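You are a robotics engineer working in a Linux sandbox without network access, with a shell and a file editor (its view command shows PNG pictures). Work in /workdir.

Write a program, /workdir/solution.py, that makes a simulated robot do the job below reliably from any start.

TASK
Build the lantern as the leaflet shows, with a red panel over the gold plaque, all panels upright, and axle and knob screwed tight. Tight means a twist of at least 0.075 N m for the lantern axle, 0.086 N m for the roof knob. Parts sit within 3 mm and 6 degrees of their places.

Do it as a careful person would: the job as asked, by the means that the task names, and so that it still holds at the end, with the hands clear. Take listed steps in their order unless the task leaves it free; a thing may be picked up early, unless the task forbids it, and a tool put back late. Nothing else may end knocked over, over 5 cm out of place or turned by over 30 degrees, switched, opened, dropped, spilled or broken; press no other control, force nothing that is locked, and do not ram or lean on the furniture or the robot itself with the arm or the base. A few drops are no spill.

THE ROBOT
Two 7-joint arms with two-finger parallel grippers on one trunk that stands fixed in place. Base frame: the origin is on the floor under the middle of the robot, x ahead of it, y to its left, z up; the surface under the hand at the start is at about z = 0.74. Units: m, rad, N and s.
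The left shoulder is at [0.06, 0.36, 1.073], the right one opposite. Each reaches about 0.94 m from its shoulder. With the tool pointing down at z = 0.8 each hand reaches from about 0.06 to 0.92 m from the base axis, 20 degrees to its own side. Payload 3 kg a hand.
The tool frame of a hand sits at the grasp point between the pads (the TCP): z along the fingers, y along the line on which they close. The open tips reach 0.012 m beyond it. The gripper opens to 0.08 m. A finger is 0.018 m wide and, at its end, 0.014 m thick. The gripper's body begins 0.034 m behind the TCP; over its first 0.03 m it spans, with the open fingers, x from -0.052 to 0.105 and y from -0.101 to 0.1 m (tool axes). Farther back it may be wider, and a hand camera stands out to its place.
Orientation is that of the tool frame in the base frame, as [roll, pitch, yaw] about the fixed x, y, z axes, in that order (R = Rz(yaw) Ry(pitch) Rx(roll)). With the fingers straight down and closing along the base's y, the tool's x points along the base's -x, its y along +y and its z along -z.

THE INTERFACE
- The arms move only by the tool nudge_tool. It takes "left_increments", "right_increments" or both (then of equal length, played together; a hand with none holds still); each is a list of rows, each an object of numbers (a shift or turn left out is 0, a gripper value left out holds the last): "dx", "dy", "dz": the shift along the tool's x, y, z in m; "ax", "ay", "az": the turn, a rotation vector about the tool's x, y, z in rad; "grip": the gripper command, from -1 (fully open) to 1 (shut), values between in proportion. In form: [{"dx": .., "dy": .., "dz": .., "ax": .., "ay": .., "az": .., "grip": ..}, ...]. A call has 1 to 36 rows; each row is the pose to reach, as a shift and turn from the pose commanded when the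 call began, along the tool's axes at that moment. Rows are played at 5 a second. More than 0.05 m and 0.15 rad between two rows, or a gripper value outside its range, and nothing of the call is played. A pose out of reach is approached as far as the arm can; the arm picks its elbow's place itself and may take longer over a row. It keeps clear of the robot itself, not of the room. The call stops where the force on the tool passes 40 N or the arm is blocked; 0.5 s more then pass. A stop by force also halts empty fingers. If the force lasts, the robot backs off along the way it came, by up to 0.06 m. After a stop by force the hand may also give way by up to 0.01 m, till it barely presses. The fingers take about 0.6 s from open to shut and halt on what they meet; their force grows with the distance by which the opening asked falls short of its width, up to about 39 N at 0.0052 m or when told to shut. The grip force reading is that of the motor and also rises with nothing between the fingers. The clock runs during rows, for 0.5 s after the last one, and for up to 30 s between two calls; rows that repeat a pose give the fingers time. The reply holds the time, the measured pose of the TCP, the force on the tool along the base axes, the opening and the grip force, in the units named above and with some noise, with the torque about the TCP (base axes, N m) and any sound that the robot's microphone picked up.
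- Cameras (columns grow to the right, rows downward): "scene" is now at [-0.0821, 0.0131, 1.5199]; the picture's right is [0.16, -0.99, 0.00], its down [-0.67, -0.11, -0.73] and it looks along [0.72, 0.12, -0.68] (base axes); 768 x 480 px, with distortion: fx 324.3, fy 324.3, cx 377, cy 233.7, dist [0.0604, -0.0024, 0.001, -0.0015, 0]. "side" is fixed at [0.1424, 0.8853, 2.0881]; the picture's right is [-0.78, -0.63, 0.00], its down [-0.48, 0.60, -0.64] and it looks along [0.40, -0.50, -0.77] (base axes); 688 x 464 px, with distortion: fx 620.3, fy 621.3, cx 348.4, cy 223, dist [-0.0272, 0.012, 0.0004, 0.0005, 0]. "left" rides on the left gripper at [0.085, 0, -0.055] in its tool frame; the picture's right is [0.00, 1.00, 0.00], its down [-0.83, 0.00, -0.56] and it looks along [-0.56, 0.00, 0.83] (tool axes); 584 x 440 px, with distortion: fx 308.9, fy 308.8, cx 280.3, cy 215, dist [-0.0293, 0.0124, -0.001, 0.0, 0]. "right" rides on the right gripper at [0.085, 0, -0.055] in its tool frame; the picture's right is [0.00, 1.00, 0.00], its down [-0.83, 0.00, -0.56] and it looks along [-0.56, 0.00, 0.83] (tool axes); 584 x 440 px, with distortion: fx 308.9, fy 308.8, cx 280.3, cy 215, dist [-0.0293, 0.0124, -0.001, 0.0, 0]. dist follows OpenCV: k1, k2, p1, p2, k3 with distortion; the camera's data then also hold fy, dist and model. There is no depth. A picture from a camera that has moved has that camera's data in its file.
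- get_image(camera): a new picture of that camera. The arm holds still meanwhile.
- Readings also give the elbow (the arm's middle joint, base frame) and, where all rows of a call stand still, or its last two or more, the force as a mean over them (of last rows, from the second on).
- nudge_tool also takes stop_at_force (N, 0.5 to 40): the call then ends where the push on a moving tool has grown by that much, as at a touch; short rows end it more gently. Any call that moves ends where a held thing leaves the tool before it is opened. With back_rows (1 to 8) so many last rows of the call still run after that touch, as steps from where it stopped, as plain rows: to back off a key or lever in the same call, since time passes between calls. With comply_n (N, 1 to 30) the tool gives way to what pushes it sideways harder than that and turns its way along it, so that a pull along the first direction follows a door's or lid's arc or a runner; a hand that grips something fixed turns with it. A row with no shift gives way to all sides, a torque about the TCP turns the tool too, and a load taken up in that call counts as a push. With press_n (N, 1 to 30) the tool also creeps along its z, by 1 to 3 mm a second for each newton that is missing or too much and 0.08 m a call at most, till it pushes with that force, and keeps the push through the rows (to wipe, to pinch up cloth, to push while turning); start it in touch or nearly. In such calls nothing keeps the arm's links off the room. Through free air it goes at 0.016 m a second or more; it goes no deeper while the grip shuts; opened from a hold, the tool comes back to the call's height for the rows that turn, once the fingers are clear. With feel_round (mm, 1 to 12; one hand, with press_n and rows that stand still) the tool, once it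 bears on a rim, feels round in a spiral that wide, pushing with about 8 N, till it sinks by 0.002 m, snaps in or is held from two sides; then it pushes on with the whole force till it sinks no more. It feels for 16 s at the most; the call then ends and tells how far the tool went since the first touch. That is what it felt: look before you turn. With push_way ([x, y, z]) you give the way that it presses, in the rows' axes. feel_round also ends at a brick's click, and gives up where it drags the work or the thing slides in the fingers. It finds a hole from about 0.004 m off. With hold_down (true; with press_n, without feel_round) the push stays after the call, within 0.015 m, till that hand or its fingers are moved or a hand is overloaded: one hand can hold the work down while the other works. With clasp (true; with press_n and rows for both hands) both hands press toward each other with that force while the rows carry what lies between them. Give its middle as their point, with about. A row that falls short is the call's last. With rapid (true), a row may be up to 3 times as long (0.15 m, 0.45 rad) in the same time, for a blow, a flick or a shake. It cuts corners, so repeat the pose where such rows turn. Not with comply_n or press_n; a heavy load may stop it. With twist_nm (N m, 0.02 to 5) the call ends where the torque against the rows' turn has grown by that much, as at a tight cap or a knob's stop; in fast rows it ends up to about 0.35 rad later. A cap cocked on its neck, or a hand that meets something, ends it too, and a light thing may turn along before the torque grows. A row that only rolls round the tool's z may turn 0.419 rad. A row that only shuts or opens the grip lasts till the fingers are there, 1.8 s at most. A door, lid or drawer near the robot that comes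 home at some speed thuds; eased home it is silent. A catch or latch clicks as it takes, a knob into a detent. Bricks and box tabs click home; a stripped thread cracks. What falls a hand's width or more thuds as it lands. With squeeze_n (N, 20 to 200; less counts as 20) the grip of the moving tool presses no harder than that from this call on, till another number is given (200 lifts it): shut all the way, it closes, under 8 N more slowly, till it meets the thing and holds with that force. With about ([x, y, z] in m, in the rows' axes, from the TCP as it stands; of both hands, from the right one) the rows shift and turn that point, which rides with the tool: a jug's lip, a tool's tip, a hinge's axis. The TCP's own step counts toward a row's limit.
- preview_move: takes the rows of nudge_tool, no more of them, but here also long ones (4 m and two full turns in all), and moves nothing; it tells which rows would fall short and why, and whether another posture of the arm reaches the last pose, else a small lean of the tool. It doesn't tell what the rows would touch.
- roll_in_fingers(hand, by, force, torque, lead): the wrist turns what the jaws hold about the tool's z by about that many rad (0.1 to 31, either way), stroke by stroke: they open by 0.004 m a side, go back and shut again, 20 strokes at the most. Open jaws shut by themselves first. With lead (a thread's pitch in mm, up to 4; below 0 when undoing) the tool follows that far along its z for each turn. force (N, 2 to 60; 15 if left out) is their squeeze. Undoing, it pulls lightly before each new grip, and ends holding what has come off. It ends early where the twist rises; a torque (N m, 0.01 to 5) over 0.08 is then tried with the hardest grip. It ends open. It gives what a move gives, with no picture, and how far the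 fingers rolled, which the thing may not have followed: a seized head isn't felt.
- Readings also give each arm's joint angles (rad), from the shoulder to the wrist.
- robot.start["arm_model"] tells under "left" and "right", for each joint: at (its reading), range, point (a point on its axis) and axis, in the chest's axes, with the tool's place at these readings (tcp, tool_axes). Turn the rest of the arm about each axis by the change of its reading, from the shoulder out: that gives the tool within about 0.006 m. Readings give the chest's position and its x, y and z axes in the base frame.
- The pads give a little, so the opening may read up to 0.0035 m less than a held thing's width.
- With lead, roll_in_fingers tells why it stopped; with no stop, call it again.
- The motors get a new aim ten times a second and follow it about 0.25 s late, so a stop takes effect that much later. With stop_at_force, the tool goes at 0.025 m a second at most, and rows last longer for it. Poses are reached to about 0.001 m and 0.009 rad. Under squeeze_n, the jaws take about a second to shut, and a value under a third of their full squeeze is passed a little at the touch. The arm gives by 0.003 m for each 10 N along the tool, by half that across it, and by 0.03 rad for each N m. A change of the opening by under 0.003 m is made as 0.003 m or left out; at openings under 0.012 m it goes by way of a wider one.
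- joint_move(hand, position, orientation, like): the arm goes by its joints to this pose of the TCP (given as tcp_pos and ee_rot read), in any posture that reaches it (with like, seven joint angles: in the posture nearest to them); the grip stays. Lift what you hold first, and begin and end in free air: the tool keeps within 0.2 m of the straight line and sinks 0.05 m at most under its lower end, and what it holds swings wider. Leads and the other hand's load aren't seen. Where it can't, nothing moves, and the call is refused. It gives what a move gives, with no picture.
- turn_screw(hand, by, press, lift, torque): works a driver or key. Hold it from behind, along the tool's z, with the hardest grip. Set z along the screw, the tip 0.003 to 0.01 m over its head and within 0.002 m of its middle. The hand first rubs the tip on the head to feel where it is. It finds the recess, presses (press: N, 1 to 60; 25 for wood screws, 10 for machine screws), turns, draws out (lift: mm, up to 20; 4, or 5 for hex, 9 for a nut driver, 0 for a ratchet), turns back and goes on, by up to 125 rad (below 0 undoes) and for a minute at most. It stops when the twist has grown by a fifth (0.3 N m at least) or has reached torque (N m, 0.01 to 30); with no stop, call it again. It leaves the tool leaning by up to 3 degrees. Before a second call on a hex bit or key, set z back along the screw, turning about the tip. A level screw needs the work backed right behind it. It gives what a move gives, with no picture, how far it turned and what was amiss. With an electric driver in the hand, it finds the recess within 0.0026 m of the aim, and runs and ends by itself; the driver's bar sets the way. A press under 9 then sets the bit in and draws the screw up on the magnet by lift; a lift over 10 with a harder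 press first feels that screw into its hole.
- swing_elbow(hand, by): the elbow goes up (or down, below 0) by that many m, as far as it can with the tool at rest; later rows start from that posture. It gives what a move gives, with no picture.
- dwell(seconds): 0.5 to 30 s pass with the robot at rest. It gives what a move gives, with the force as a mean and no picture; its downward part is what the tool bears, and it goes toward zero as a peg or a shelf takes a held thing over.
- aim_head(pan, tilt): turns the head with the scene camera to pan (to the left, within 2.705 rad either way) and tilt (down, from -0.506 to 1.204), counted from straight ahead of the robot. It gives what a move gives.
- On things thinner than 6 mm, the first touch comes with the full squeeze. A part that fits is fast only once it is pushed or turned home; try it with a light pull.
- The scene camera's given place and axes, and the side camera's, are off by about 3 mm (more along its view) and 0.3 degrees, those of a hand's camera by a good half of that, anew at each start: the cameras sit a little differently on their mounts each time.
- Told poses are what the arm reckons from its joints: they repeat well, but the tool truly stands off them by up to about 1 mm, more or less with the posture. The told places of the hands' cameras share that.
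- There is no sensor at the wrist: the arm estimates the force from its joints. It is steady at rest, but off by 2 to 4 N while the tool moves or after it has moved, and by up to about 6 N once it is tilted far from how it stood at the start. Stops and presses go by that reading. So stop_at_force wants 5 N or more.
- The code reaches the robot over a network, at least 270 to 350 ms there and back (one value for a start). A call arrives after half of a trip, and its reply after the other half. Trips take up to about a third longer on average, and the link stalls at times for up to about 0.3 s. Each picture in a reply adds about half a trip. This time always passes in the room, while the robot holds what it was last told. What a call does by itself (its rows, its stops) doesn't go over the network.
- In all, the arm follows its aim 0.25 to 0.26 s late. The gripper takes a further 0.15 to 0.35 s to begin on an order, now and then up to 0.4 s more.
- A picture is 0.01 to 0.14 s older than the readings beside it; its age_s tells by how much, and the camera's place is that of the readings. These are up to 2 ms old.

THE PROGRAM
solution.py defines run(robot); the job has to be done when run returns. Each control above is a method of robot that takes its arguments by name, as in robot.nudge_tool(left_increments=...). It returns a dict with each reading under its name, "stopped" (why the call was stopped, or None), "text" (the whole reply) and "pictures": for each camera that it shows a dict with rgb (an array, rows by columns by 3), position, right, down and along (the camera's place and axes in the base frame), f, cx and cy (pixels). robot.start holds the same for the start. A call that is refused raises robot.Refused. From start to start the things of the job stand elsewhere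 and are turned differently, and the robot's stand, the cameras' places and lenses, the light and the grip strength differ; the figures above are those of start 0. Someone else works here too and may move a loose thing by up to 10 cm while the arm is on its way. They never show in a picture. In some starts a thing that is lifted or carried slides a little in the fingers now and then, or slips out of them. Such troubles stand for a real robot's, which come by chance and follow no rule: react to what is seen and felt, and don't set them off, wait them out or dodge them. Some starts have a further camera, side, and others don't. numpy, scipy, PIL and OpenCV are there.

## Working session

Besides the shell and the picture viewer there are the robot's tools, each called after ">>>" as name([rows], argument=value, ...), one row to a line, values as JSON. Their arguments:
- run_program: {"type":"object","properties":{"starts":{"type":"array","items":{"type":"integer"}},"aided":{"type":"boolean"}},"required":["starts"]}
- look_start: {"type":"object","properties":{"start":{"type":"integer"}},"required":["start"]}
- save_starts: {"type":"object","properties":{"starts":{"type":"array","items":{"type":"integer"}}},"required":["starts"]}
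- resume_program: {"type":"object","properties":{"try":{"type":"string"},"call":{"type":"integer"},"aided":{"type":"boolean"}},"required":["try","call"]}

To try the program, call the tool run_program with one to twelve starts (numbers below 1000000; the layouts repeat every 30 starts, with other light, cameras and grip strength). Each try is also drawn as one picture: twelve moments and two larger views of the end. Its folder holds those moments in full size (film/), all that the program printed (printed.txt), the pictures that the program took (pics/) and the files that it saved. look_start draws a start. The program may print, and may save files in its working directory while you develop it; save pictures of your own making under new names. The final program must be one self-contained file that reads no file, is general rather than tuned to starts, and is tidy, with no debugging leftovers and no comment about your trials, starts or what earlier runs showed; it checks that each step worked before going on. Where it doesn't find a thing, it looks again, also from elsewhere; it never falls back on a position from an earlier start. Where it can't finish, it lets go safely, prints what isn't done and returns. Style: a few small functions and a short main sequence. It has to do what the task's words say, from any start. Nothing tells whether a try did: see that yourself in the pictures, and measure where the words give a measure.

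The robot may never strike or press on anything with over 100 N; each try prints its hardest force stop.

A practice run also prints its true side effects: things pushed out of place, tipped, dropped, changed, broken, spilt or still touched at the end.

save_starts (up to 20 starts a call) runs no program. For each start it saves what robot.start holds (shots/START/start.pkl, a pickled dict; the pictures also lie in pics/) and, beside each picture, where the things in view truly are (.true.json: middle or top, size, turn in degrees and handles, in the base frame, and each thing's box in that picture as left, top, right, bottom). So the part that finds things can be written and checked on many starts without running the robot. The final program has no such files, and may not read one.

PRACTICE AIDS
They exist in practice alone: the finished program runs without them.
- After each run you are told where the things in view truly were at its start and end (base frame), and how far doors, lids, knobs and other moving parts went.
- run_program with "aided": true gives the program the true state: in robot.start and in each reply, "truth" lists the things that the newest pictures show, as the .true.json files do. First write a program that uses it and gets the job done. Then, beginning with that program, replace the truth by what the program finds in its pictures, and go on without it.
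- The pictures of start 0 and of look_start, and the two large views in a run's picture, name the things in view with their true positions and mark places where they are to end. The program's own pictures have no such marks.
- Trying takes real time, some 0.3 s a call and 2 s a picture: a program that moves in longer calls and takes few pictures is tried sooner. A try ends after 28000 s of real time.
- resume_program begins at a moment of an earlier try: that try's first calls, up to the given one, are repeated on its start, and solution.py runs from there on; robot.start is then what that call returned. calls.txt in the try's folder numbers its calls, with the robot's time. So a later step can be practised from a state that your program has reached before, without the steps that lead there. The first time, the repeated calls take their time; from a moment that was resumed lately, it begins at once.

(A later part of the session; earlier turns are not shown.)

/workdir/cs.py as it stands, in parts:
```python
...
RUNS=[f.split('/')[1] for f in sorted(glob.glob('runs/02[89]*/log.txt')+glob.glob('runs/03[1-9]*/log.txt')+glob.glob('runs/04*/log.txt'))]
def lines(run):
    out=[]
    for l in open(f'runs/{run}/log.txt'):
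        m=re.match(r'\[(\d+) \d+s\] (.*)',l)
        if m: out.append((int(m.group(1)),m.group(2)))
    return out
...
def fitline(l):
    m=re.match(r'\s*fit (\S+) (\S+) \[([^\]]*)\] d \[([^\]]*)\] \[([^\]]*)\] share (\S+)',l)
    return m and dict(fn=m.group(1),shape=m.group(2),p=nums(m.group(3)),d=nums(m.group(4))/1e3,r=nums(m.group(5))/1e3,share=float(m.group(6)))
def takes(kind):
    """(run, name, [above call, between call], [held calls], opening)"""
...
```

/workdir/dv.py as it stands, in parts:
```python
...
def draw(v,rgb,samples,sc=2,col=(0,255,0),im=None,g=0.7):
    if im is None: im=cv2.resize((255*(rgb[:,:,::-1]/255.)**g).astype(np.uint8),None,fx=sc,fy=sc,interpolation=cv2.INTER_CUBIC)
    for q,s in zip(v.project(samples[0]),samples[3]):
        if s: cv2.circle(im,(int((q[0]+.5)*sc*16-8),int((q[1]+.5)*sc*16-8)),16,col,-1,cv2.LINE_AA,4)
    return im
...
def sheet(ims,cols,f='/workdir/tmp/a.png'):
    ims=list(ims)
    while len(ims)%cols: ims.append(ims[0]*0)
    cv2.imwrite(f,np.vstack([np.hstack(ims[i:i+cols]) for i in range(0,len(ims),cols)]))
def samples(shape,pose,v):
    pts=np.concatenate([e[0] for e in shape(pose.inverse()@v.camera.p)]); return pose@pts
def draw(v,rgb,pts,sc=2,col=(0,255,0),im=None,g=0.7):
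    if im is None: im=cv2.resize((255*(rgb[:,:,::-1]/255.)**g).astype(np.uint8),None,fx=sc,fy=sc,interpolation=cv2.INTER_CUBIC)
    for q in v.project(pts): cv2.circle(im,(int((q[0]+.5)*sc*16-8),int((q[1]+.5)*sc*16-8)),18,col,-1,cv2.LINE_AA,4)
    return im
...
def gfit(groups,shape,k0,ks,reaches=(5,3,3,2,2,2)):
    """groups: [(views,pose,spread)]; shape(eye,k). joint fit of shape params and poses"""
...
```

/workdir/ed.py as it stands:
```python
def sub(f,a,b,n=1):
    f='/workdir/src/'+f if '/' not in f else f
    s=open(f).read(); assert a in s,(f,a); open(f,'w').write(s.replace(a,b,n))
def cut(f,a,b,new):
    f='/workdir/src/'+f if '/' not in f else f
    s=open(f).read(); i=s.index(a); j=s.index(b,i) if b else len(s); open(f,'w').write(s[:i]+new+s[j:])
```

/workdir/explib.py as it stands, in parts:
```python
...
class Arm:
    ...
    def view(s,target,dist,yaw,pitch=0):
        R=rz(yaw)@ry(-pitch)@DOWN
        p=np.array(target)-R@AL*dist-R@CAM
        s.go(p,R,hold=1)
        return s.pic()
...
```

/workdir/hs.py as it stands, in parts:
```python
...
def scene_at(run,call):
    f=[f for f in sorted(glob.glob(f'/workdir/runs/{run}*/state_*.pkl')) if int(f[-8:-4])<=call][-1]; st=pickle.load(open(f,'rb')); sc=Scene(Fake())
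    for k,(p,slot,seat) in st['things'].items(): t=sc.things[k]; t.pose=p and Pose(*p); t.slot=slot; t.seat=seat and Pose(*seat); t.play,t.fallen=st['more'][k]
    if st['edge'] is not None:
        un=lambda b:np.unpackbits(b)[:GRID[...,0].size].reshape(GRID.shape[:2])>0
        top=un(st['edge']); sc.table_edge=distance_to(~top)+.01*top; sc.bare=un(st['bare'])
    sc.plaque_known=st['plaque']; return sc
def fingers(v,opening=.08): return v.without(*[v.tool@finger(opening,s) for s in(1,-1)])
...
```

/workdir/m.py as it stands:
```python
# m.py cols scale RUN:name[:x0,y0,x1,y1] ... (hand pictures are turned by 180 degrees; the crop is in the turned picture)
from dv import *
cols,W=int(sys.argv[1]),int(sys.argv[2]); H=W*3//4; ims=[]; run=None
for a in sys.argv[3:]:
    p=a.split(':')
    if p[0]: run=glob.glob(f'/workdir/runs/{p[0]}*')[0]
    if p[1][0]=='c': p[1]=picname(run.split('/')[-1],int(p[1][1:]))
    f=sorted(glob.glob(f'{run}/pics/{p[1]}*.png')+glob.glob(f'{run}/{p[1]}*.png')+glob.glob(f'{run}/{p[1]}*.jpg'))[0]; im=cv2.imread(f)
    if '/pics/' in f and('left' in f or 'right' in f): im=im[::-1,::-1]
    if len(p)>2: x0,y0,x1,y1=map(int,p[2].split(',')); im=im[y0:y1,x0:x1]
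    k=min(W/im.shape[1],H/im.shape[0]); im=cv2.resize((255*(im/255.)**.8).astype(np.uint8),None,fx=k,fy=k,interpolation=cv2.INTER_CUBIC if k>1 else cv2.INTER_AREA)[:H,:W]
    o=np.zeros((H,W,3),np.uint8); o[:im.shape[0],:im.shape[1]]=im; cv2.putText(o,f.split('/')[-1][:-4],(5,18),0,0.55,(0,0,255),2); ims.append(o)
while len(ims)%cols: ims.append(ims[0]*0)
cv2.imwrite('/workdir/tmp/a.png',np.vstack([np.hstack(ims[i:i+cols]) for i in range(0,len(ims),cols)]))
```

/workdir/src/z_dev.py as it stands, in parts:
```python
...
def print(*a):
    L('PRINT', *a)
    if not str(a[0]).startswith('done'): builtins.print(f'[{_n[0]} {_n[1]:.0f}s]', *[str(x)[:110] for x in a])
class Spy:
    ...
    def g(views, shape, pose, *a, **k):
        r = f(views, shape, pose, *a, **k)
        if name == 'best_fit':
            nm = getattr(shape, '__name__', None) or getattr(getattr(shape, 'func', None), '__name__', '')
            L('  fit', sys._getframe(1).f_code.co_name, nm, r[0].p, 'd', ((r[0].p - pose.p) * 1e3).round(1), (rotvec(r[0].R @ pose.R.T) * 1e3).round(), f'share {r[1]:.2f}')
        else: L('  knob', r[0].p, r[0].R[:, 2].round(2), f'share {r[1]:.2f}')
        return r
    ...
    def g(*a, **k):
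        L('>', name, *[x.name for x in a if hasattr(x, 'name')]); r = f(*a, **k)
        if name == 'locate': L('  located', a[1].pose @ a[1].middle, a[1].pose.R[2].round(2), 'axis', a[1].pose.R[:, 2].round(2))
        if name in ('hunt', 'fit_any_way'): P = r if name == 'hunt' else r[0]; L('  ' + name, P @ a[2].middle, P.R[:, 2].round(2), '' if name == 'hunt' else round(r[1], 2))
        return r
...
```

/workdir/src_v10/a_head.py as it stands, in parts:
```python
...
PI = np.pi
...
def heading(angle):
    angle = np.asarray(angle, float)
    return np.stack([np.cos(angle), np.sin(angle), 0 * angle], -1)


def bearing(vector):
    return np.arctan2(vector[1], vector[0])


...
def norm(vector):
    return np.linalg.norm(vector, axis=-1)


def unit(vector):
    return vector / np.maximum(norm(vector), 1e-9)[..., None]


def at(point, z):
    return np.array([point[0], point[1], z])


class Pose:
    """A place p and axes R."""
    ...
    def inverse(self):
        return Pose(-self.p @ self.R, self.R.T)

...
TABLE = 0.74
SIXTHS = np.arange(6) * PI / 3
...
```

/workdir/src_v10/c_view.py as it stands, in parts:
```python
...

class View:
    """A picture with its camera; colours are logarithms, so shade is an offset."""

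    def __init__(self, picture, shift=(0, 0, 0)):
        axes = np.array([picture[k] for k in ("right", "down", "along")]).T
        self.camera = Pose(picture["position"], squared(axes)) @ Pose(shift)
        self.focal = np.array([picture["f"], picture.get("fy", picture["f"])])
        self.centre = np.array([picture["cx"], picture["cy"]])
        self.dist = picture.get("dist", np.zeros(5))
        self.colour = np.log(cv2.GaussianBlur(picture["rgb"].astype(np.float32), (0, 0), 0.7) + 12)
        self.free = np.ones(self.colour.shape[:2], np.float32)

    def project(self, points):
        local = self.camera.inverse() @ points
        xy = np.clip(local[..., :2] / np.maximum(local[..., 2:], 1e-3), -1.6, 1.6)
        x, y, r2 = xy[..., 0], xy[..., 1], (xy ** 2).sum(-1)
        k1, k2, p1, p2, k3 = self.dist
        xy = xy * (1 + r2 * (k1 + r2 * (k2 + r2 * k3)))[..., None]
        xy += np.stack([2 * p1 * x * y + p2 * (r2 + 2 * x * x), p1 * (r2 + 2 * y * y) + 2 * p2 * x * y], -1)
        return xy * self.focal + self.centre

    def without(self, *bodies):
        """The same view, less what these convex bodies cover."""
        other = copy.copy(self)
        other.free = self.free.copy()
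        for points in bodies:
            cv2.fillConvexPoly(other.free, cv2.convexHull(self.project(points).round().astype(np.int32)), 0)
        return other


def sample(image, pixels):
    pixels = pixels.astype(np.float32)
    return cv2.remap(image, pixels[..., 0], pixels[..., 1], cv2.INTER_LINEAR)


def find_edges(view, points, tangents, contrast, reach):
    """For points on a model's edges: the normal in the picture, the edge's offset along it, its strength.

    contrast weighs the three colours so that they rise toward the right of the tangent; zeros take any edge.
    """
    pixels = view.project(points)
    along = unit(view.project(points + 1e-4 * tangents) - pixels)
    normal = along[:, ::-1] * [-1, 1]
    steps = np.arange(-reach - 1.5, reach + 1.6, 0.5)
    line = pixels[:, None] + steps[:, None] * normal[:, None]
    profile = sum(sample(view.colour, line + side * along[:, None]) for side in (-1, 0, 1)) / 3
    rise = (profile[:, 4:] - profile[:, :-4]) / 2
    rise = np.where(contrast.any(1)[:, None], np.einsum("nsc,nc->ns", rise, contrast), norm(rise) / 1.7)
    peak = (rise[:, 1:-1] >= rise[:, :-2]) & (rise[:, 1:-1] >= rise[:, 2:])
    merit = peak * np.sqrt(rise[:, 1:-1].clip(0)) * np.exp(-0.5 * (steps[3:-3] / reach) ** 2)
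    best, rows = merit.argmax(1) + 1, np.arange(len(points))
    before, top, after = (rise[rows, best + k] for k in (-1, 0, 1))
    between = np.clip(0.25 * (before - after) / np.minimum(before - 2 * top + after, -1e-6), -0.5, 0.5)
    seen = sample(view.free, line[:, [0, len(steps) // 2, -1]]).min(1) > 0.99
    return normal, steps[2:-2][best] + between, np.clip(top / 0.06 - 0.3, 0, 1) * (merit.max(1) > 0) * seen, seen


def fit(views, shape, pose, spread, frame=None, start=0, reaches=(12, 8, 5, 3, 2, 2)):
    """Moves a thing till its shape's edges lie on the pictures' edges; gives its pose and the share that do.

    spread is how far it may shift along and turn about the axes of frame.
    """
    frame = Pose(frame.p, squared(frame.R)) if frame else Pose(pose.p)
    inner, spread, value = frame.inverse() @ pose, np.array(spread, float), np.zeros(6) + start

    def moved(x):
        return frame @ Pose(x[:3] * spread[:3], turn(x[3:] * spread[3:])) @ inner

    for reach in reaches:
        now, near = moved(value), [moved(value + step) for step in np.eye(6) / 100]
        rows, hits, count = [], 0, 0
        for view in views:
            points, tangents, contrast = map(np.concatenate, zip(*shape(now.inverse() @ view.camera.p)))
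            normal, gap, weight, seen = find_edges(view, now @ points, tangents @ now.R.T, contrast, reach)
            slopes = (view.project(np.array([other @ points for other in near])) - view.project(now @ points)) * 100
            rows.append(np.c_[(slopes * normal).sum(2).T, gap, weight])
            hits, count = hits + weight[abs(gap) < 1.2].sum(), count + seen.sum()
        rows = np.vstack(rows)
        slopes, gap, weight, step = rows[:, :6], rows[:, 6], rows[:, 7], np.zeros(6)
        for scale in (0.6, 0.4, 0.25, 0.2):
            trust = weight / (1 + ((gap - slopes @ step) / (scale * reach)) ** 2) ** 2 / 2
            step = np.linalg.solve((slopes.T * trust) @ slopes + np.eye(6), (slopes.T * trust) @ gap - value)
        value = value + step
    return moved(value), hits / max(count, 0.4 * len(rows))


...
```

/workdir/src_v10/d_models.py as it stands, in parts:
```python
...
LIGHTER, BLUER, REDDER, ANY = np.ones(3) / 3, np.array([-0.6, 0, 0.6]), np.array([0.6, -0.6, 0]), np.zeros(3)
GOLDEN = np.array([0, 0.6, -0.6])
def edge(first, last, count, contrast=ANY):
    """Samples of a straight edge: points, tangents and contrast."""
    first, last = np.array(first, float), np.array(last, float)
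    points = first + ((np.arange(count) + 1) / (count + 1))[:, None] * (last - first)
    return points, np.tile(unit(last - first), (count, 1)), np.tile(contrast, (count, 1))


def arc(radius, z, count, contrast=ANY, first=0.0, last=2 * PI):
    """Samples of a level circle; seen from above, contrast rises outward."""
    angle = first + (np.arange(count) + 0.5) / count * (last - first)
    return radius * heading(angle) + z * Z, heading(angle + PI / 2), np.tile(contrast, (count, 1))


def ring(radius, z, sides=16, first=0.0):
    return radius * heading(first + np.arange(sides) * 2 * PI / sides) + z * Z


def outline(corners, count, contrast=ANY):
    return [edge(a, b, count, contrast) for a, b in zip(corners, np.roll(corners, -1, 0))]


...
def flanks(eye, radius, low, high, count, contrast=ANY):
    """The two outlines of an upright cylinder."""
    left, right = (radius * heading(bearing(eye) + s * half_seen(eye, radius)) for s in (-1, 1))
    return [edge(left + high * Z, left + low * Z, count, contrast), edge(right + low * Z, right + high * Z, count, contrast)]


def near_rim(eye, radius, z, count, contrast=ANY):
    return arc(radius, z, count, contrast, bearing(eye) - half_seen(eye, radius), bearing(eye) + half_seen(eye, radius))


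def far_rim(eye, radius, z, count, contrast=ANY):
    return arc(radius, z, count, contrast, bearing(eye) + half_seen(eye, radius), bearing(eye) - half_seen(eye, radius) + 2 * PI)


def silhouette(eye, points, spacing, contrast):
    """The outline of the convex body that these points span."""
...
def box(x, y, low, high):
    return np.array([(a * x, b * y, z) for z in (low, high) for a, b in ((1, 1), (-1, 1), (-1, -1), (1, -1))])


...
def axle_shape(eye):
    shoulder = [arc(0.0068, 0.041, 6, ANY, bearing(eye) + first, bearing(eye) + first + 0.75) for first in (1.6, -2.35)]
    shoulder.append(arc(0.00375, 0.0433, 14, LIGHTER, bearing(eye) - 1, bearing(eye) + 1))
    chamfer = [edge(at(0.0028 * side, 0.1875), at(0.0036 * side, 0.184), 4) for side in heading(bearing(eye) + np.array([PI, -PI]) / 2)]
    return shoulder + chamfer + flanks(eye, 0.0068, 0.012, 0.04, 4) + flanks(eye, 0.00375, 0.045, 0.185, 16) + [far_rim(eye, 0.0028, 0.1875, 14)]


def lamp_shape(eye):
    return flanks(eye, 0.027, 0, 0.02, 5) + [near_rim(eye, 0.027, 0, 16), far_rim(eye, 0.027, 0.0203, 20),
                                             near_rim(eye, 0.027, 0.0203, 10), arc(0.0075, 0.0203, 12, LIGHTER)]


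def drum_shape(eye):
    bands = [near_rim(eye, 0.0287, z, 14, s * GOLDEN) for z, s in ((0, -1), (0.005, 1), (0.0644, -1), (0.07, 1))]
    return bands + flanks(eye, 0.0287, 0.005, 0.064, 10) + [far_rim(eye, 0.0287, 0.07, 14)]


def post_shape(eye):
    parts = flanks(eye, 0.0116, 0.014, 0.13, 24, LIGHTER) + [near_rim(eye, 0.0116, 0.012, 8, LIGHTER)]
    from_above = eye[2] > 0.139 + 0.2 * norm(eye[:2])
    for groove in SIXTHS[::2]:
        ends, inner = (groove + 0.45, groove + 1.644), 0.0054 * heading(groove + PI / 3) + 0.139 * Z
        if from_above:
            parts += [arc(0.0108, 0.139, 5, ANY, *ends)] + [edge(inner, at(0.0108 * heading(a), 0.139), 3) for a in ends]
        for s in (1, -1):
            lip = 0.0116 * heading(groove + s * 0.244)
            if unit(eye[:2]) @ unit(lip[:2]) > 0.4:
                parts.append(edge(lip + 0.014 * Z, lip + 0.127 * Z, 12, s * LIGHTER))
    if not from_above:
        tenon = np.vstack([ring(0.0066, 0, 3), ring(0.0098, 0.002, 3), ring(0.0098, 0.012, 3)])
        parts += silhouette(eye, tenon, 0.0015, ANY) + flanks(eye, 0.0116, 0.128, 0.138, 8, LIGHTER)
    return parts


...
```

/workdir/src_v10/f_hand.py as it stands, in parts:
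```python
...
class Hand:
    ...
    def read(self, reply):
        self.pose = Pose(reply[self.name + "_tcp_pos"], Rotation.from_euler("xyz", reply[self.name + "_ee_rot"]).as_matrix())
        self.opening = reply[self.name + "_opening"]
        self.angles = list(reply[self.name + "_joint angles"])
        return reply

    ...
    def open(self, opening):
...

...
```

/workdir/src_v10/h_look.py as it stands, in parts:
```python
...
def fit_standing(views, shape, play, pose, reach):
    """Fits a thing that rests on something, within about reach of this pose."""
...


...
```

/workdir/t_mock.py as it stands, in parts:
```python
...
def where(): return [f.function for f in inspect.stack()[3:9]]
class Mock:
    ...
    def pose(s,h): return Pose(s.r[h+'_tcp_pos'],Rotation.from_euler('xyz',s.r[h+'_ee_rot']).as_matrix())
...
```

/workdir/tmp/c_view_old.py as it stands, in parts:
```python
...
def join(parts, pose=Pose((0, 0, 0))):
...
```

View /workdir/tmp/a.png

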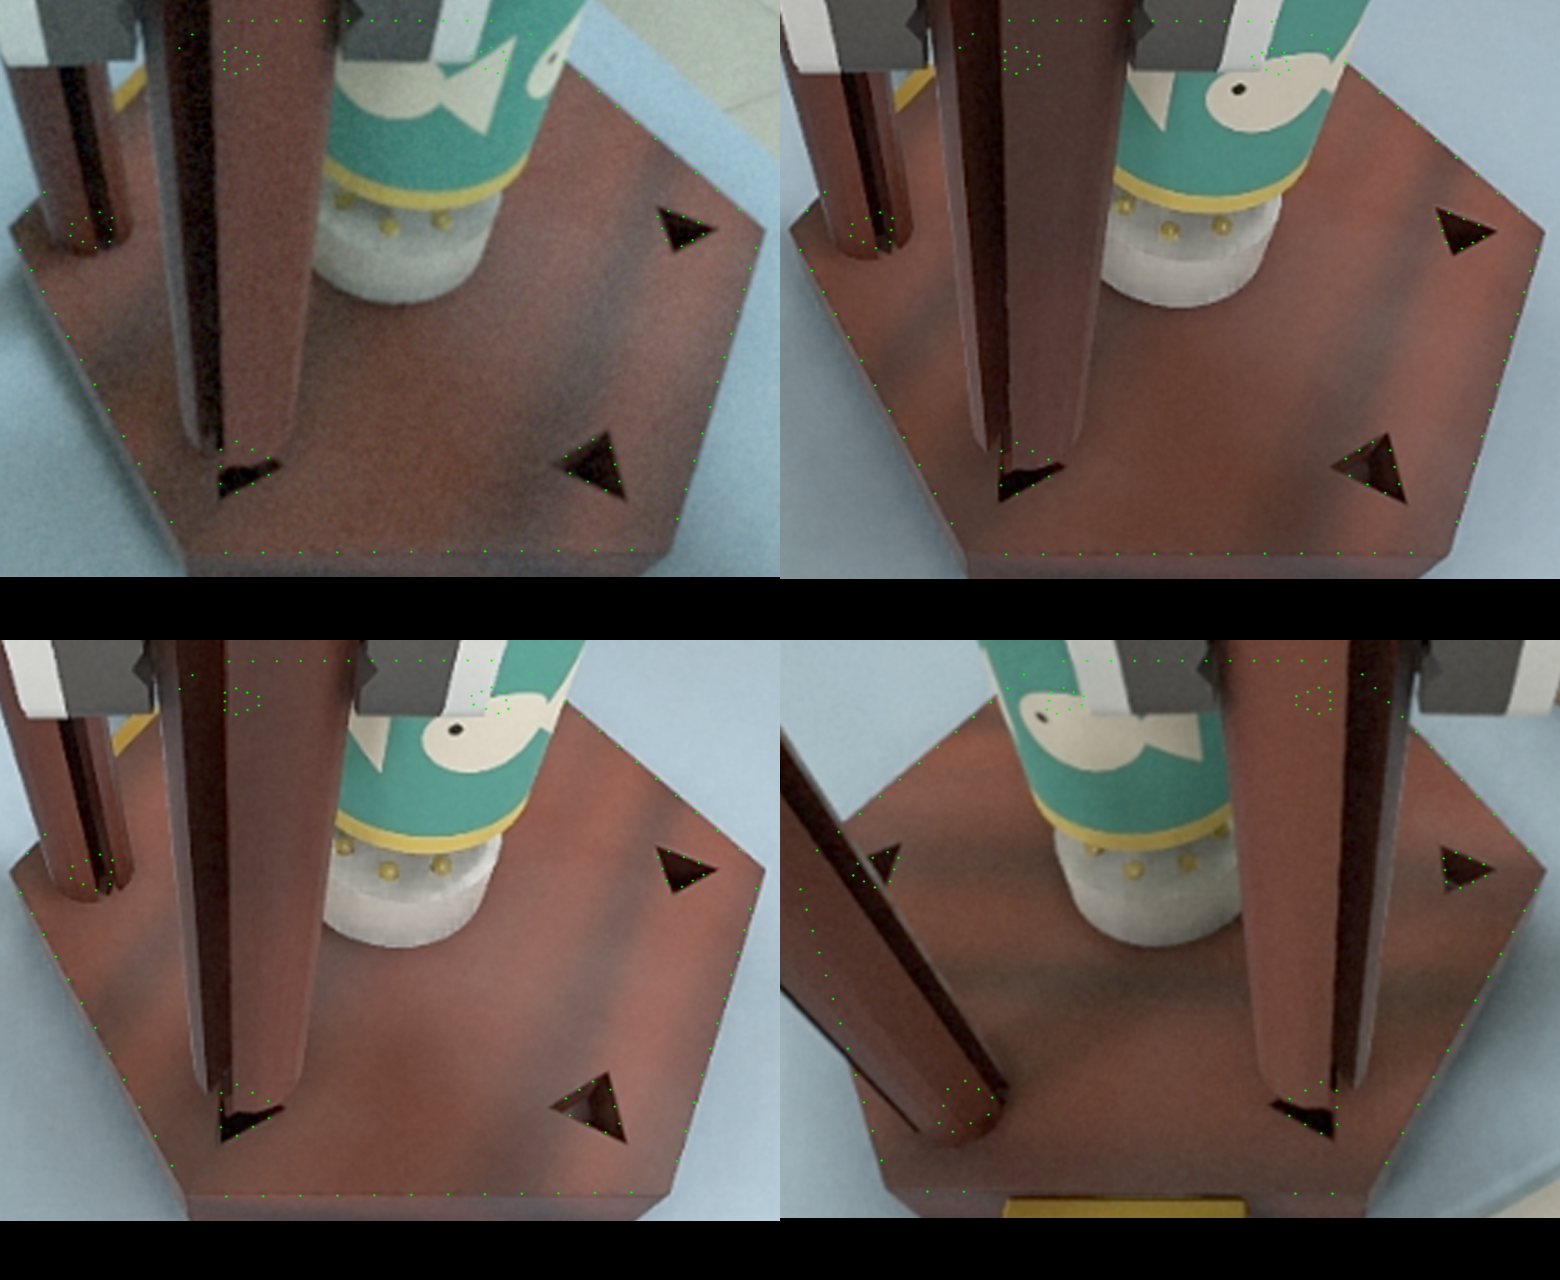

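```bash
cd /workdir && W=170 ./l 029_start132 175 182 . | head -12;  W=170 ./l 029_start132 237 243 . | head -10; W=170 ./l 032_start162 463 471 . | head -12; W=170 ./l 032_start162 523 531 . | head -12; grep -n "post" runs/032_start162/printed.txt | head; python m.py 4 390 029_start132:c171:200,100,400,400 :c173:200,0,400,300 :c191:150,0,450,440 :c194:150,0,450,440 032_start162:c459:200,100,400,400 :c461:200,0,400,300 :c511:150,0,450,440 :c524:150,0,450,440
```

```text
[175 512s] nudge l 21 [.6411 .087 .9018] F [-.5 -1.6 1.1] o .0237 24.6 q [.2 .5 .2 1.8 -.1 .8 -.7]
[176 512s] fit see_held post [.6405 .0882 .7746] d [-.6 .3 0] [0 2 -4] share .57
[176 512s] fit see_held post [.6404 .0885 .7747] d [-.7 .6 .1] [0 3 -3] share .56
[176 512s] fit see_lantern base [.6265 .0034 .7401] d [-.5 -.6 .1] [0 0 4] share .73
[177 514s] nudge l 1 [.6418 .0858 .8927] F [.6 -.9 .8] o .0237 24.9 q [.2 .5 .2 1.9 -.1 .8 -.7]
[178 515s] nudge l 1 [.6424 .0873 .8931] F [.0 -.7 -.1] o .0237 25.2 q [.2 .5 .2 1.8 -.1 .8 -.7]
[179 516s] nudge l 1 [.6421 .0858 .893] F [.9 -.2 -.1] o .0237 25.3 q [.2 .5 .2 1.9 -.1 .8 -.7]
[180 518s] nudge l 5 {sf: 8} [.6424 .0856 .8908] F [-.3 -.3 .3] o .0237 24.8 q [.2 .5 .2 1.8 -.1 .8 -.7] TOUCH3
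[181 519s] nudge l 5 {sf: 8} [.6425 .0855 .8907] F [-.1 -.7 1.0] o .0237 25.6 q [.2 .5 .2 1.8 -.1 .8 -.7] TOUCH3
[182 537s] nudge l 1 {press_n: 10 feel_round: 4} [.643 .0854 .8885] F [-2.4 -.9 8.9] o .0237 25.2 q [.2 .5 .2 1.9 -.2 .8 -.7] the left tool went since the first touch: [.
[237 744s] nudge l 27 [.6406 .085 .8998] F [-.6 -2.0 .0] o .0237 25.4 q [-.2 .6 .8 1.8 -.6 .9 -.4]
[238 744s] fit see_held post [.6401 .0859 .773] d [0 -.1 -.1] [1 0 -16] share .71
[238 744s] fit see_held post [.64 .0858 .7728] d [-.1 -.2 -.2] [1 1 -28] share .71
[238 744s] fit see_lantern base [.6264 .0031 .7402] d [.5 1.3 .2] [0 0 4] share .75
[239 747s] nudge l 1 [.6419 .0867 .8927] F [.2 -1.4 .6] o .0237 25.0 q [-.2 .7 .8 1.8 -.6 .9 -.4]
[240 748s] nudge l 5 {sf: 8} [.6421 .0868 .877] F [.5 -.8 3.8] o .0237 24.5 q [-.2 .7 .7 1.8 -.6 .9 -.4]
[241 750s] nudge l 1 [.6421 .0868 .8759] F [.0 -1.5 1.0] o .0396 .0 q [-.2 .7 .7 1.8 -.6 .9 -.4]
[242 751s] nudge l 2 [.6414 .0865 .9457] F [-1.6 -.9 -.1] o .0396 .1 q [-.3 .6 .8 1.8 -.5 1 -.5]
[243 751s] fit height_over_seat post [.6423 .0874 .7505] d [.9 .4 .5] [0 1 -1] share .48
[243 751s] fit height_over_seat post [.6421 .0881 .7517] d [.6 1.1 -6.3] [-2 0 2] share .47
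[463 1449s] nudge l 26 [.6835 .0449 .9002] F [.7 -.9 1.5] o .0235 22.9 q [.1 .7 .4 1.6 -.3 .9 -1.4]
[464 1449s] fit see_held post [.6838 .0449 .7742] d [-.1 .1 -.3] [1 -1 2] share .59
[464 1449s] fit see_held post [.6839 .0449 .7741] d [-.1 .2 -.5] [4 -2 1] share .61
[464 1449s] fit see_lantern base [.6134 -.0036 .7401] d [-.4 0 .1] [0 0 2] share .67
[465 1451s] nudge l 1 [.6826 .046 .8917] F [-.8 -.3 .0] o .0235 22.9 q [.1 .7 .4 1.6 -.3 .9 -1.3]
[466 1452s] nudge l 1 [.684 .0463 .893] F [-1.2 -.9 .6] o .0235 22.8 q [.1 .7 .4 1.6 -.3 .9 -1.4]
[467 1453s] nudge l 1 [.683 .045 .8927] F [-1.3 -1.1 .1] o .0235 23.4 q [.1 .7 .4 1.6 -.3 .9 -1.4]
[468 1454s] nudge l 5 {sf: 8} [.6834 .0446 .8906] F [-.3 -2.0 .8] o .0235 22.4 q [.1 .7 .4 1.6 -.3 .9 -1.4] TOUCH3
[469 1456s] nudge l 5 {sf: 8} [.6838 .0444 .8906] F [-.4 -2.0 1.3] o .0235 23.1 q [.1 .7 .4 1.6 -.3 .9 -1.4] TOUCH3
[470 1473s] nudge l 1 {press_n: 10 feel_round: 4} [.684 .0441 .8878] F [-.1 .5 9.5] o .0235 23.3 q [.1 .7 .4 1.6 -.3 .9 -1.4] the left tool went since the first touch: [.
[471 1474s] nudge l 2 [.6825 .0438 .8954] F [.1 .7 1.4] o .0235 23.3 q [.1 .7 .4 1.6 -.3 .9 -1.4]
[523 1654s] nudge l 2 [.6846 .0483 .8835] F [.1 -.1 .2] o .0235 22.6 q [.1 .7 .4 1.6 -.3 .9 -1.4]
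[524 1654s] fit see_held post [.6828 .045 .7693] d [-.2 -.2 0] [0 1 -4] share .47
[524 1654s] fit see_held post [.682 .0435 .7656] d [-1 -1.7 -3.7] [-8 4 -23] share .43
[524 1654s] fit see_lantern base [.6134 -.004 .7401] d [.1 .1 .1] [0 0 -1] share .67
[525 1655s] nudge l 1 [.6848 .0494 .881] F [-.1 -1.6 .1] o .0235 23.4 q [.1 .7 .4 1.6 -.3 .9 -1.4]
[526 1656s] nudge l 1 [.6859 .0485 .8806] F [-.5 -.7 .4] o .0235 22.6 q [.2 .7 .4 1.6 -.3 .9 -1.3]
[527 1658s] nudge l 1 [.6848 .0489 .8804] F [-.2 -1.4 .6] o .0235 23.3 q [.1 .7 .4 1.6 -.3 .9 -1.4]
[528 1660s] nudge l 5 {sf: 8} [.6855 .049 .8709] F [1.1 -2.3 -.8] o .0235 22.7 q [.1 .7 .4 1.6 -.3 .9 -1.4] TOUCH5
[529 1661s] nudge l 3 {sf: 8} [.6854 .0488 .8709] F [1.0 -1.5 -.9] o .0235 22.7 q [.1 .7 .4 1.6 -.3 .9 -1.3] TOUCH3
[530 1667s] nudge l 1 {press_n: 10 feel_round: 4} [.6879 .0487 .8568] F [.1 -2.3 2.2] o .0235 22.5 q [.2 .8 .4 1.6 -.3 .9 -1.3] stopped in row 1 (left hand): it sank and 
[531 1668s] nudge l 1 [.6879 .0488 .8568] F [.8 -2.2 1.3] o .0395 .1 q [.2 .8 .4 1.6 -.3 .9 -1.3]
1:drops {'axle': 1, 'post': 1, 'panel': 0, 'roof': 1, 'knob': 1}
10:[364] DROP post 1 [0.567 0.24  0.789]
12:[401] MISS post 2 (3, 0)
13:[411] MISS post 2 (0, 0)
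14:[426] MISS post 3 (0, 0)
16:[438] MISS post 3 (0, -3)
17:[499 1573s] trouble: the post 4 doesn't go inTraceback (most recent call last):
  File "/workdir/m.py", line 7, in <module>
    if p[1][0]=='c': p[1]=picname(run.split('/')[-1],int(p[1][1:]))
                          ~~~~~~~^^^^^^^^^^^^^^^^^^^^^^^^^^^^^^^^^^
  File "/workdir/dv.py", line 81, in picname
    return fs[len(fs)-len(calls)+calls.index(call)]
                                 ~~~~~~~~~~~^^^^^^
ValueError: 191 is not in list
```

View /workdir/tmp/a.png

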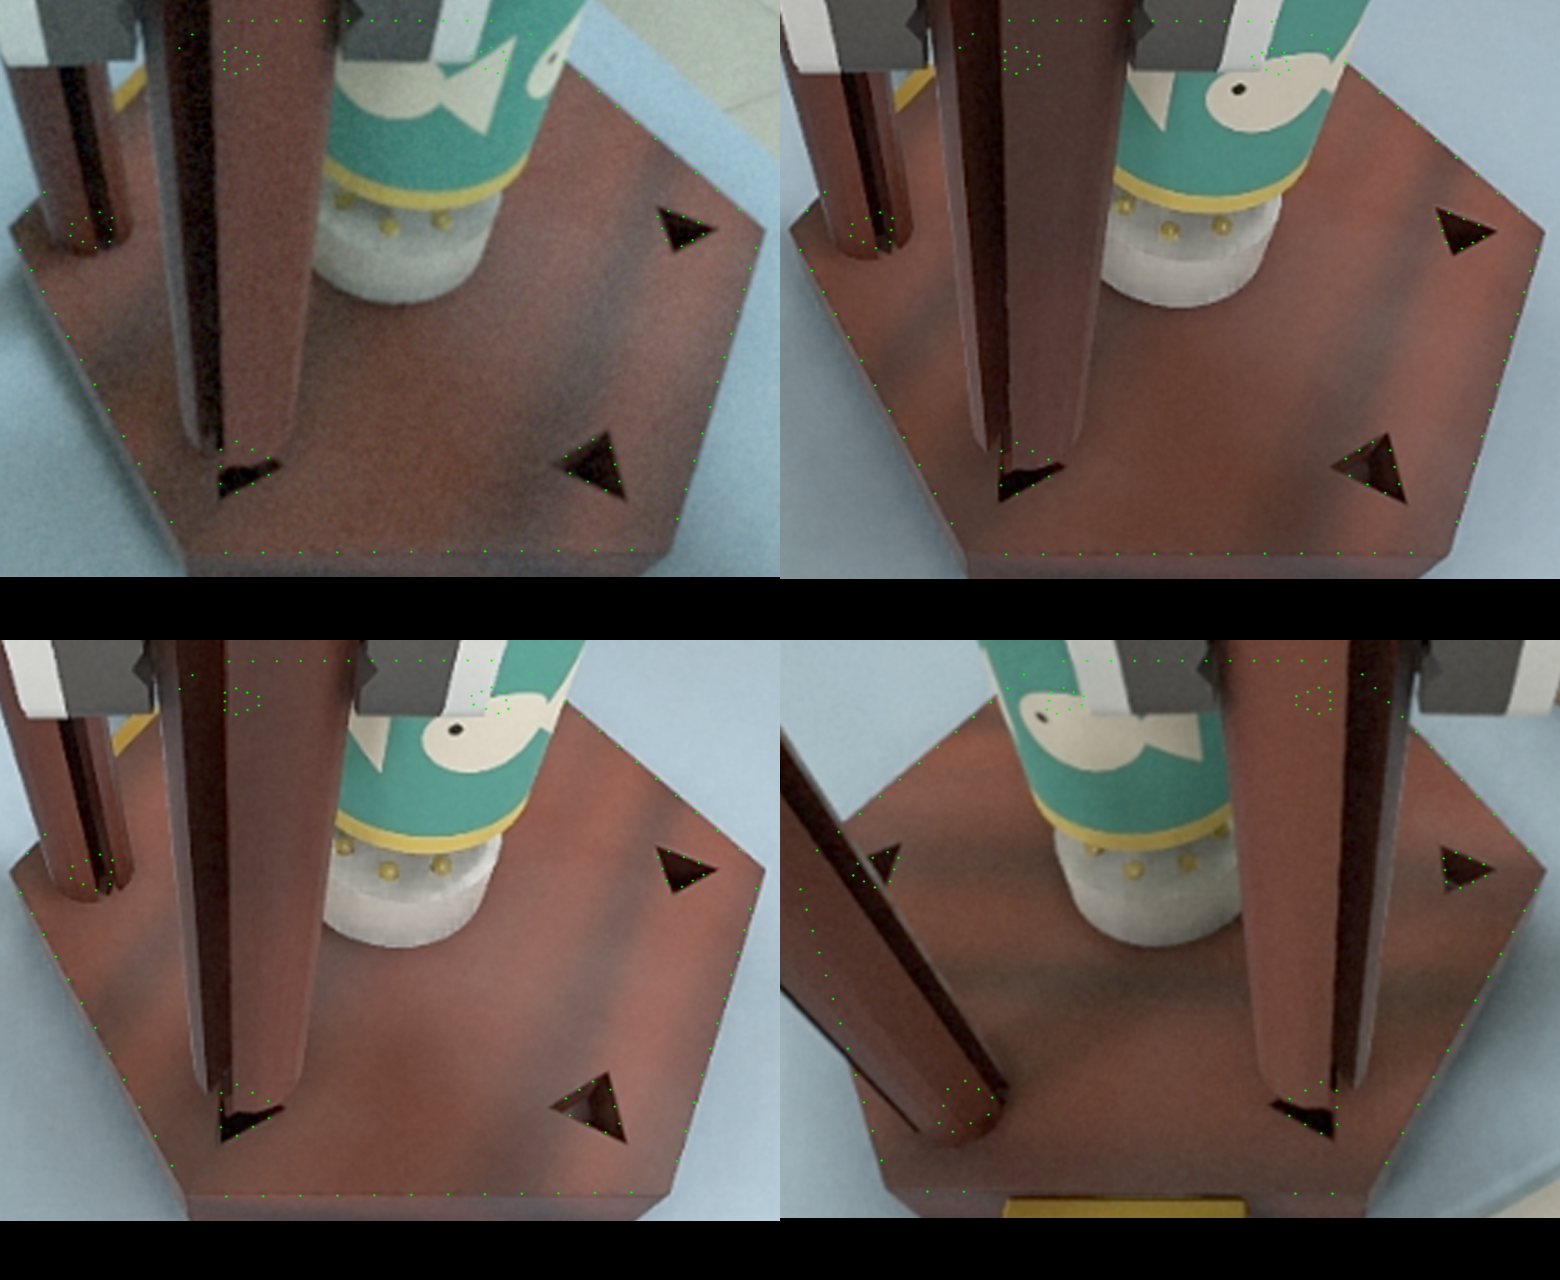

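```bash
cd /workdir && cat ed.py && python - <<'EOF'
from ed import *
sub('c_view.py','''    """A picture with its camera; colours are logarithms, so shade is an offset."""''','''    """A picture with its camera; its colours are logarithms of the light, so shade is an offset."""''')
sub('c_view.py','''        self.colour = np.log(cv2.GaussianBlur(picture["rgb"].astype(np.float32), (0, 0), 0.7) + 12)
''','''        self.light = cv2.GaussianBlur((picture["rgb"].astype(np.float32) + 12) ** GAMMA, (0, 0), 0.7)
        self.colour = np.log(self.light) / GAMMA
''')
sub('c_view.py','''class View:''','''GAMMA = 2.3


class View:''')
cut('c_view.py','''    profile = sum(sample(view.colour''','''def fit(views''','''    light = 1 + sum(sample(view.light, line + side * along[:, None]) for side in (-1, 0, 1))
    rise = np.log(light[:, 4:] / light[:, :-4]) / (2 * GAMMA)
    rise = np.where(contrast.any(1)[:, None], np.einsum("nsc,nc->ns", rise, contrast), norm(rise) / 1.7)
    peak = (rise[:, 1:-1] >= rise[:, :-2]) & (rise[:, 1:-1] >= rise[:, 2:])
    merit = peak * np.sqrt(rise[:, 1:-1].clip(0)) * np.exp(-0.5 * (steps[3:-3] / reach) ** 2)
    best, rows = merit.argmax(1) + 1, np.arange(len(points))
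    strength = np.clip(rise[rows, best] / 0.06 - 0.3, 0, 1) * (merit.max(1) > 0)
    slope = (light[:, 4:] - light[:, :-4]) / light[rows, best + 2][:, None]  # blur is even in light, not in its logarithm
    slope = np.einsum("nsc,nc->ns", slope, slope[rows, best])
    best = np.where(abs(np.arange(1, slope.shape[1] - 1) - best[:, None]) < 4, slope[:, 1:-1], -1).argmax(1) + 1
    before, top, after = (slope[rows, best + k] for k in (-1, 0, 1))
    between = np.clip(0.25 * (before - after) / np.minimum(before - 2 * top + after, -1e-9), -0.5, 0.5)
    seen = sample(view.free, line[:, [0, len(steps) // 2, -1]]).min(1) > 0.99
    return normal, steps[2:-2][best] + between, strength * seen, seen


''')
EOF
sed -n 38,66p src/c_view.py
```

```text
def sub(f,a,b,n=1):
    f='/workdir/src/'+f if '/' not in f else f
    s=open(f).read(); assert a in s,(f,a); open(f,'w').write(s.replace(a,b,n))
def cut(f,a,b,new):
    f='/workdir/src/'+f if '/' not in f else f
    s=open(f).read(); i=s.index(a); j=s.index(b,i) if b else len(s); open(f,'w').write(s[:i]+new+s[j:])
    pixels = pixels.astype(np.float32)
    return cv2.remap(image, pixels[..., 0], pixels[..., 1], cv2.INTER_LINEAR)


def find_edges(view, points, tangents, contrast, reach):
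    """For points on a model's edges: the normal in the picture, the edge's offset along it, its strength.

    contrast weighs the three colours so that they rise toward the right of the tangent; zeros take any edge.
    """
    pixels = view.project(points)
    along = unit(view.project(points + 1e-4 * tangents) - pixels)
    normal = along[:, ::-1] * [-1, 1]
    steps = np.arange(-reach - 1.5, reach + 1.6, 0.5)
    line = pixels[:, None] + steps[:, None] * normal[:, None]
    light = 1 + sum(sample(view.light, line + side * along[:, None]) for side in (-1, 0, 1))
    rise = np.log(light[:, 4:] / light[:, :-4]) / (2 * GAMMA)
    rise = np.where(contrast.any(1)[:, None], np.einsum("nsc,nc->ns", rise, contrast), norm(rise) / 1.7)
    peak = (rise[:, 1:-1] >= rise[:, :-2]) & (rise[:, 1:-1] >= rise[:, 2:])
    merit = peak * np.sqrt(rise[:, 1:-1].clip(0)) * np.exp(-0.5 * (steps[3:-3] / reach) ** 2)
    best, rows = merit.argmax(1) + 1, np.arange(len(points))
    strength = np.clip(rise[rows, best] / 0.06 - 0.3, 0, 1) * (merit.max(1) > 0)
    slope = (light[:, 4:] - light[:, :-4]) / light[rows, best + 2][:, None]  # blur is even in light, not in its logarithm
    slope = np.einsum("nsc,nc->ns", slope, slope[rows, best])
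    best = np.where(abs(np.arange(1, slope.shape[1] - 1) - best[:, None]) < 4, slope[:, 1:-1], -1).argmax(1) + 1
    before, top, after = (slope[rows, best + k] for k in (-1, 0, 1))
    between = np.clip(0.25 * (before - after) / np.minimum(before - 2 * top + after, -1e-9), -0.5, 0.5)
    seen = sample(view.free, line[:, [0, len(steps) // 2, -1]]).min(1) > 0.99
    return normal, steps[2:-2][best] + between, strength * seen, seen
```

```bash
cd /workdir && cat >> cs.py <<'EOF'
import contextlib,io
def seen_groups(kind,which=(0,1),least=.45,limit=40):
    G=[]
    for t in takes(kind):
        sc=scene_at(t['run'],t['call']); part=sc.things[t['name']]
        if part.fallen or part.pose is None or part.pose.R[2,2]<.99: continue
        for k in which:
            if k>=len(t['see']): continue
            c,f=t['see'][k]
            if abs(f['p'][2]-part.pose.p[2])>.003 or norm(f['p']-part.pose.p)>.015: continue
            v=VC(t['run'],c); v=fingers(v,part.grips[0].opening); P=Pose(at(f['p'],TABLE+(part.slot[1][2] if part.slot else 0)),part.pose.R)
            P,s=fit_standing([v],part.shape,part.play,P,.002)
            if s>least: G.append(([v],P,(.002,.002,.0004,*part.play),s,f['share'],t['run'],c))
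    return G[::max(1,len(G)//limit)]
def lantern_cases():
    for run in RUNS:
        name=None
        for c,l in lines(run):
            if l.startswith('> take'): name=' '.join(l.split()[2:-1])
            f=fitline(l)
            if f and f['fn']=='see_lantern': yield run,c,name,f
EOF
cat > t43.py <<'EOF'
from cs import *
for kind in sys.argv[1:]:
    G=seen_groups(kind); print(kind,len(G),'share new %.2f old %.2f'%(np.mean([g[3] for g in G]),np.mean([g[4] for g in G])))
    G=[g[:3] for g in G]
    if kind=='post':
        def sh(eye,k):
            parts = flanks(eye, k[0], 0.014, 0.13, 24, LIGHTER) + [near_rim(eye, k[0], k[5], 8, LIGHTER)]
            for groove in SIXTHS[::2]:
                ends, inner = (groove + 0.45, groove + 1.644), k[3] * heading(groove + PI / 3) + k[4] * Z
                parts += [arc(k[1], k[4], 5, ANY, *ends)] + [edge(inner, at(k[1] * heading(a), k[4]), 3) for a in ends]
                for s in (1, -1):
                    lip = k[0] * heading(groove + s * k[2])
                    if unit(eye[:2]) @ unit(heading(groove + s * .244)[:2]) > 0.4: parts.append(edge(lip + 0.014 * Z, lip + 0.127 * Z, 12, s * LIGHTER))
            return parts
        gfit(G,sh,[.0116,.0108,.244,.0054,.139,.012],[.001,.001,.05,.001,.0002,.001])
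    if kind=='lamp': gfit(G,lambda eye,k:flanks(eye,k[0],0,.02,5)+[near_rim(eye,k[0],0,16),far_rim(eye,k[0],k[1],20),near_rim(eye,k[0],k[1],10),arc(k[2],k[1],12,LIGHTER)],[.027,.0203,.0075],[.001]*3)
    if kind=='drum': gfit(G,lambda eye,k:[near_rim(eye,k[0],z,14,s*GOLDEN) for z,s in((0,-1),(k[1],1),(k[2],-1),(k[3],1))]+flanks(eye,k[0],.005,.064,10)+[far_rim(eye,k[0],k[3],14)],[.0287,.005,.0644,.07],[.001]*4)
    if kind=='panel': gfit(G,lambda eye,k:silhouette(eye,box(k[0],k[1],0,k[2]),.004,ANY),[.0375,.0025,.123],[.001]*3)
    if kind=='roof':
        def sh(eye,k):
            ribs=[edge(at(0.025*heading(a),k[0])+side,at(0.1*heading(a),k[1])+side,8,-s*REDDER) for a in SIXTHS for s in(1,-1) for side in [s*k[2]*heading(a+PI/2)]]
            return ribs+outline(ring(k[3],k[4],6),12,-REDDER)+[arc(k[5],k[7],10,LIGHTER),arc(k[6],k[7],20)]
        gfit(G,sh,[.033,.0163,.0019,.1117,.0127,.0042,.015,.055],[.001]*8)
    if kind=='axle':
        def sh(eye,k):
            shoulder=[arc(k[0],0.041,6,ANY,bearing(eye)+first,bearing(eye)+first+0.75) for first in(1.6,-2.35)]
            return shoulder+flanks(eye,k[0],0.012,0.04,4)+flanks(eye,k[1],0.045,0.185,16)+[far_rim(eye,k[2],k[3],14)]
        gfit(G,sh,[.0068,.00375,.0028,.1875],[.001]*4)
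EOF
time (python t43.py post lamp drum axle > tmp/o1 2>&1 & python t43.py panel roof knob > tmp/o2 2>&1; wait); cat tmp/o1 tmp/o2
```

```text
post 42 share new 0.77 old 0.80
k [0.0118 0.0109 0.2698 0.0055 0.1389 0.0136] sd mm [0.0325 0.0457 3.7134 0.0668 0.1671 0.4768] share 0.78
lamp 53 share new 0.86 old 0.86
k [0.0271 0.02   0.0077] sd mm [0.0305 0.0546 0.0283] share 0.86
drum 66 share new 0.75 old 0.74
k [0.0287 0.0059 0.0645 0.0701] sd mm [0.031  0.1198 0.0684 0.0627] share 0.75
axle 40 share new 0.67 old 0.72
k [0.0068 0.0039 0.0029 0.1874] sd mm [0.0825 0.0269 0.0654 0.1389] share 0.77
numpy/_core/fromnumeric.py:3860: RuntimeWarning: Mean of empty slice.
  return _methods._mean(a, axis=axis, dtype=dtype,
numpy/_core/_methods.py:144: RuntimeWarning: invalid value encountered in scalar divide
  ret = ret.dtype.type(ret / rcount)
panel 51 share new 0.65 old 0.63
k [0.0375 0.0025 0.1231] sd mm [0.1877 0.0162 0.2094] share 0.86
roof 12 share new 0.67 old 0.74
k [0.0342 0.017  0.0009 0.112  0.0124 0.0046 0.015  0.0546] sd mm [0.3779 0.3684 0.0292 0.3167 0.4039 0.056  0.0622 0.2975] share 0.63
knob 0 share new nan old nan
real	1m25.582s
user	2m4.089s
sys	0m3.522s
```

```bash
cd /workdir && python - <<'EOF'
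from ed import *
import re
s=open('src/d_models.py').read()
s=s.replace('0.0116','0.0118').replace('0.0108','0.0109').replace('0.244','0.27').replace('0.0054 *','0.0055 *')
s=s.replace('0.00375','0.0039').replace('0.0028','0.0029').replace('0.0036 * side','0.0037 * side').replace('0.0203','0.02').replace('arc(0.0075','arc(0.0077').replace('(0.005, 1), (0.0644','(0.0058, 1), (0.0645')
open('src/d_models.py','w').write(s)
EOF
cat > t44.py <<'EOF'
from cs import *
G=seen_groups('roof',least=.4)
print([(g[5][9:],g[6],round(g[3],2),g[4]) for g in G])
ims=[]
for g in G[:6]:
    v=g[0][0]; P=g[1]; eye=P.inverse()@v.camera.p; a=SIXTHS[np.argmax(heading(SIXTHS)@eye)]; q=v.project(P@at(.07*heading(a),.023)).astype(int)
    im=draw(v,v.rgb,samples(roof_shape,P,v),5,g=1); q=np.clip(q,(52,45),(530,395))*5; ims.append(im[q[1]-225:q[1]+225,q[0]-260:q[0]+260][::-1,::-1])
sheet(ims,3)
EOF
(python t43.py post axle > tmp/o1 2>&1 & python t44.py; wait); cat tmp/o1
```

```text
[('90', 341, np.float64(0.53), 0.72), ('90', 343, np.float64(0.67), 0.7), ('106', 298, np.float64(0.64), 0.65), ('106', 300, np.float64(0.62), 0.71), ('109', 323, np.float64(0.59), 0.68), ('109', 325, np.float64(0.63), 0.69), ('162', 682, np.float64(0.6), 0.75), ('162', 684, np.float64(0.6), 0.7), ('189', 373, np.float64(0.78), 0.86), ('189', 375, np.float64(0.8), 0.83), ('194', 359, np.float64(0.78), 0.84), ('194', 361, np.float64(0.81), 0.8)]
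post 42 share new 0.78 old 0.80
k [0.0118 0.0109 0.2712 0.0055 0.1389 0.0133] sd mm [0.0323 0.0456 3.647  0.0682 0.1671 0.4772] share 0.79
axle 40 share new 0.69 old 0.72
k [0.0068 0.0039 0.0029 0.1875] sd mm [0.0808 0.0265 0.0622 0.1364] share 0.78
```

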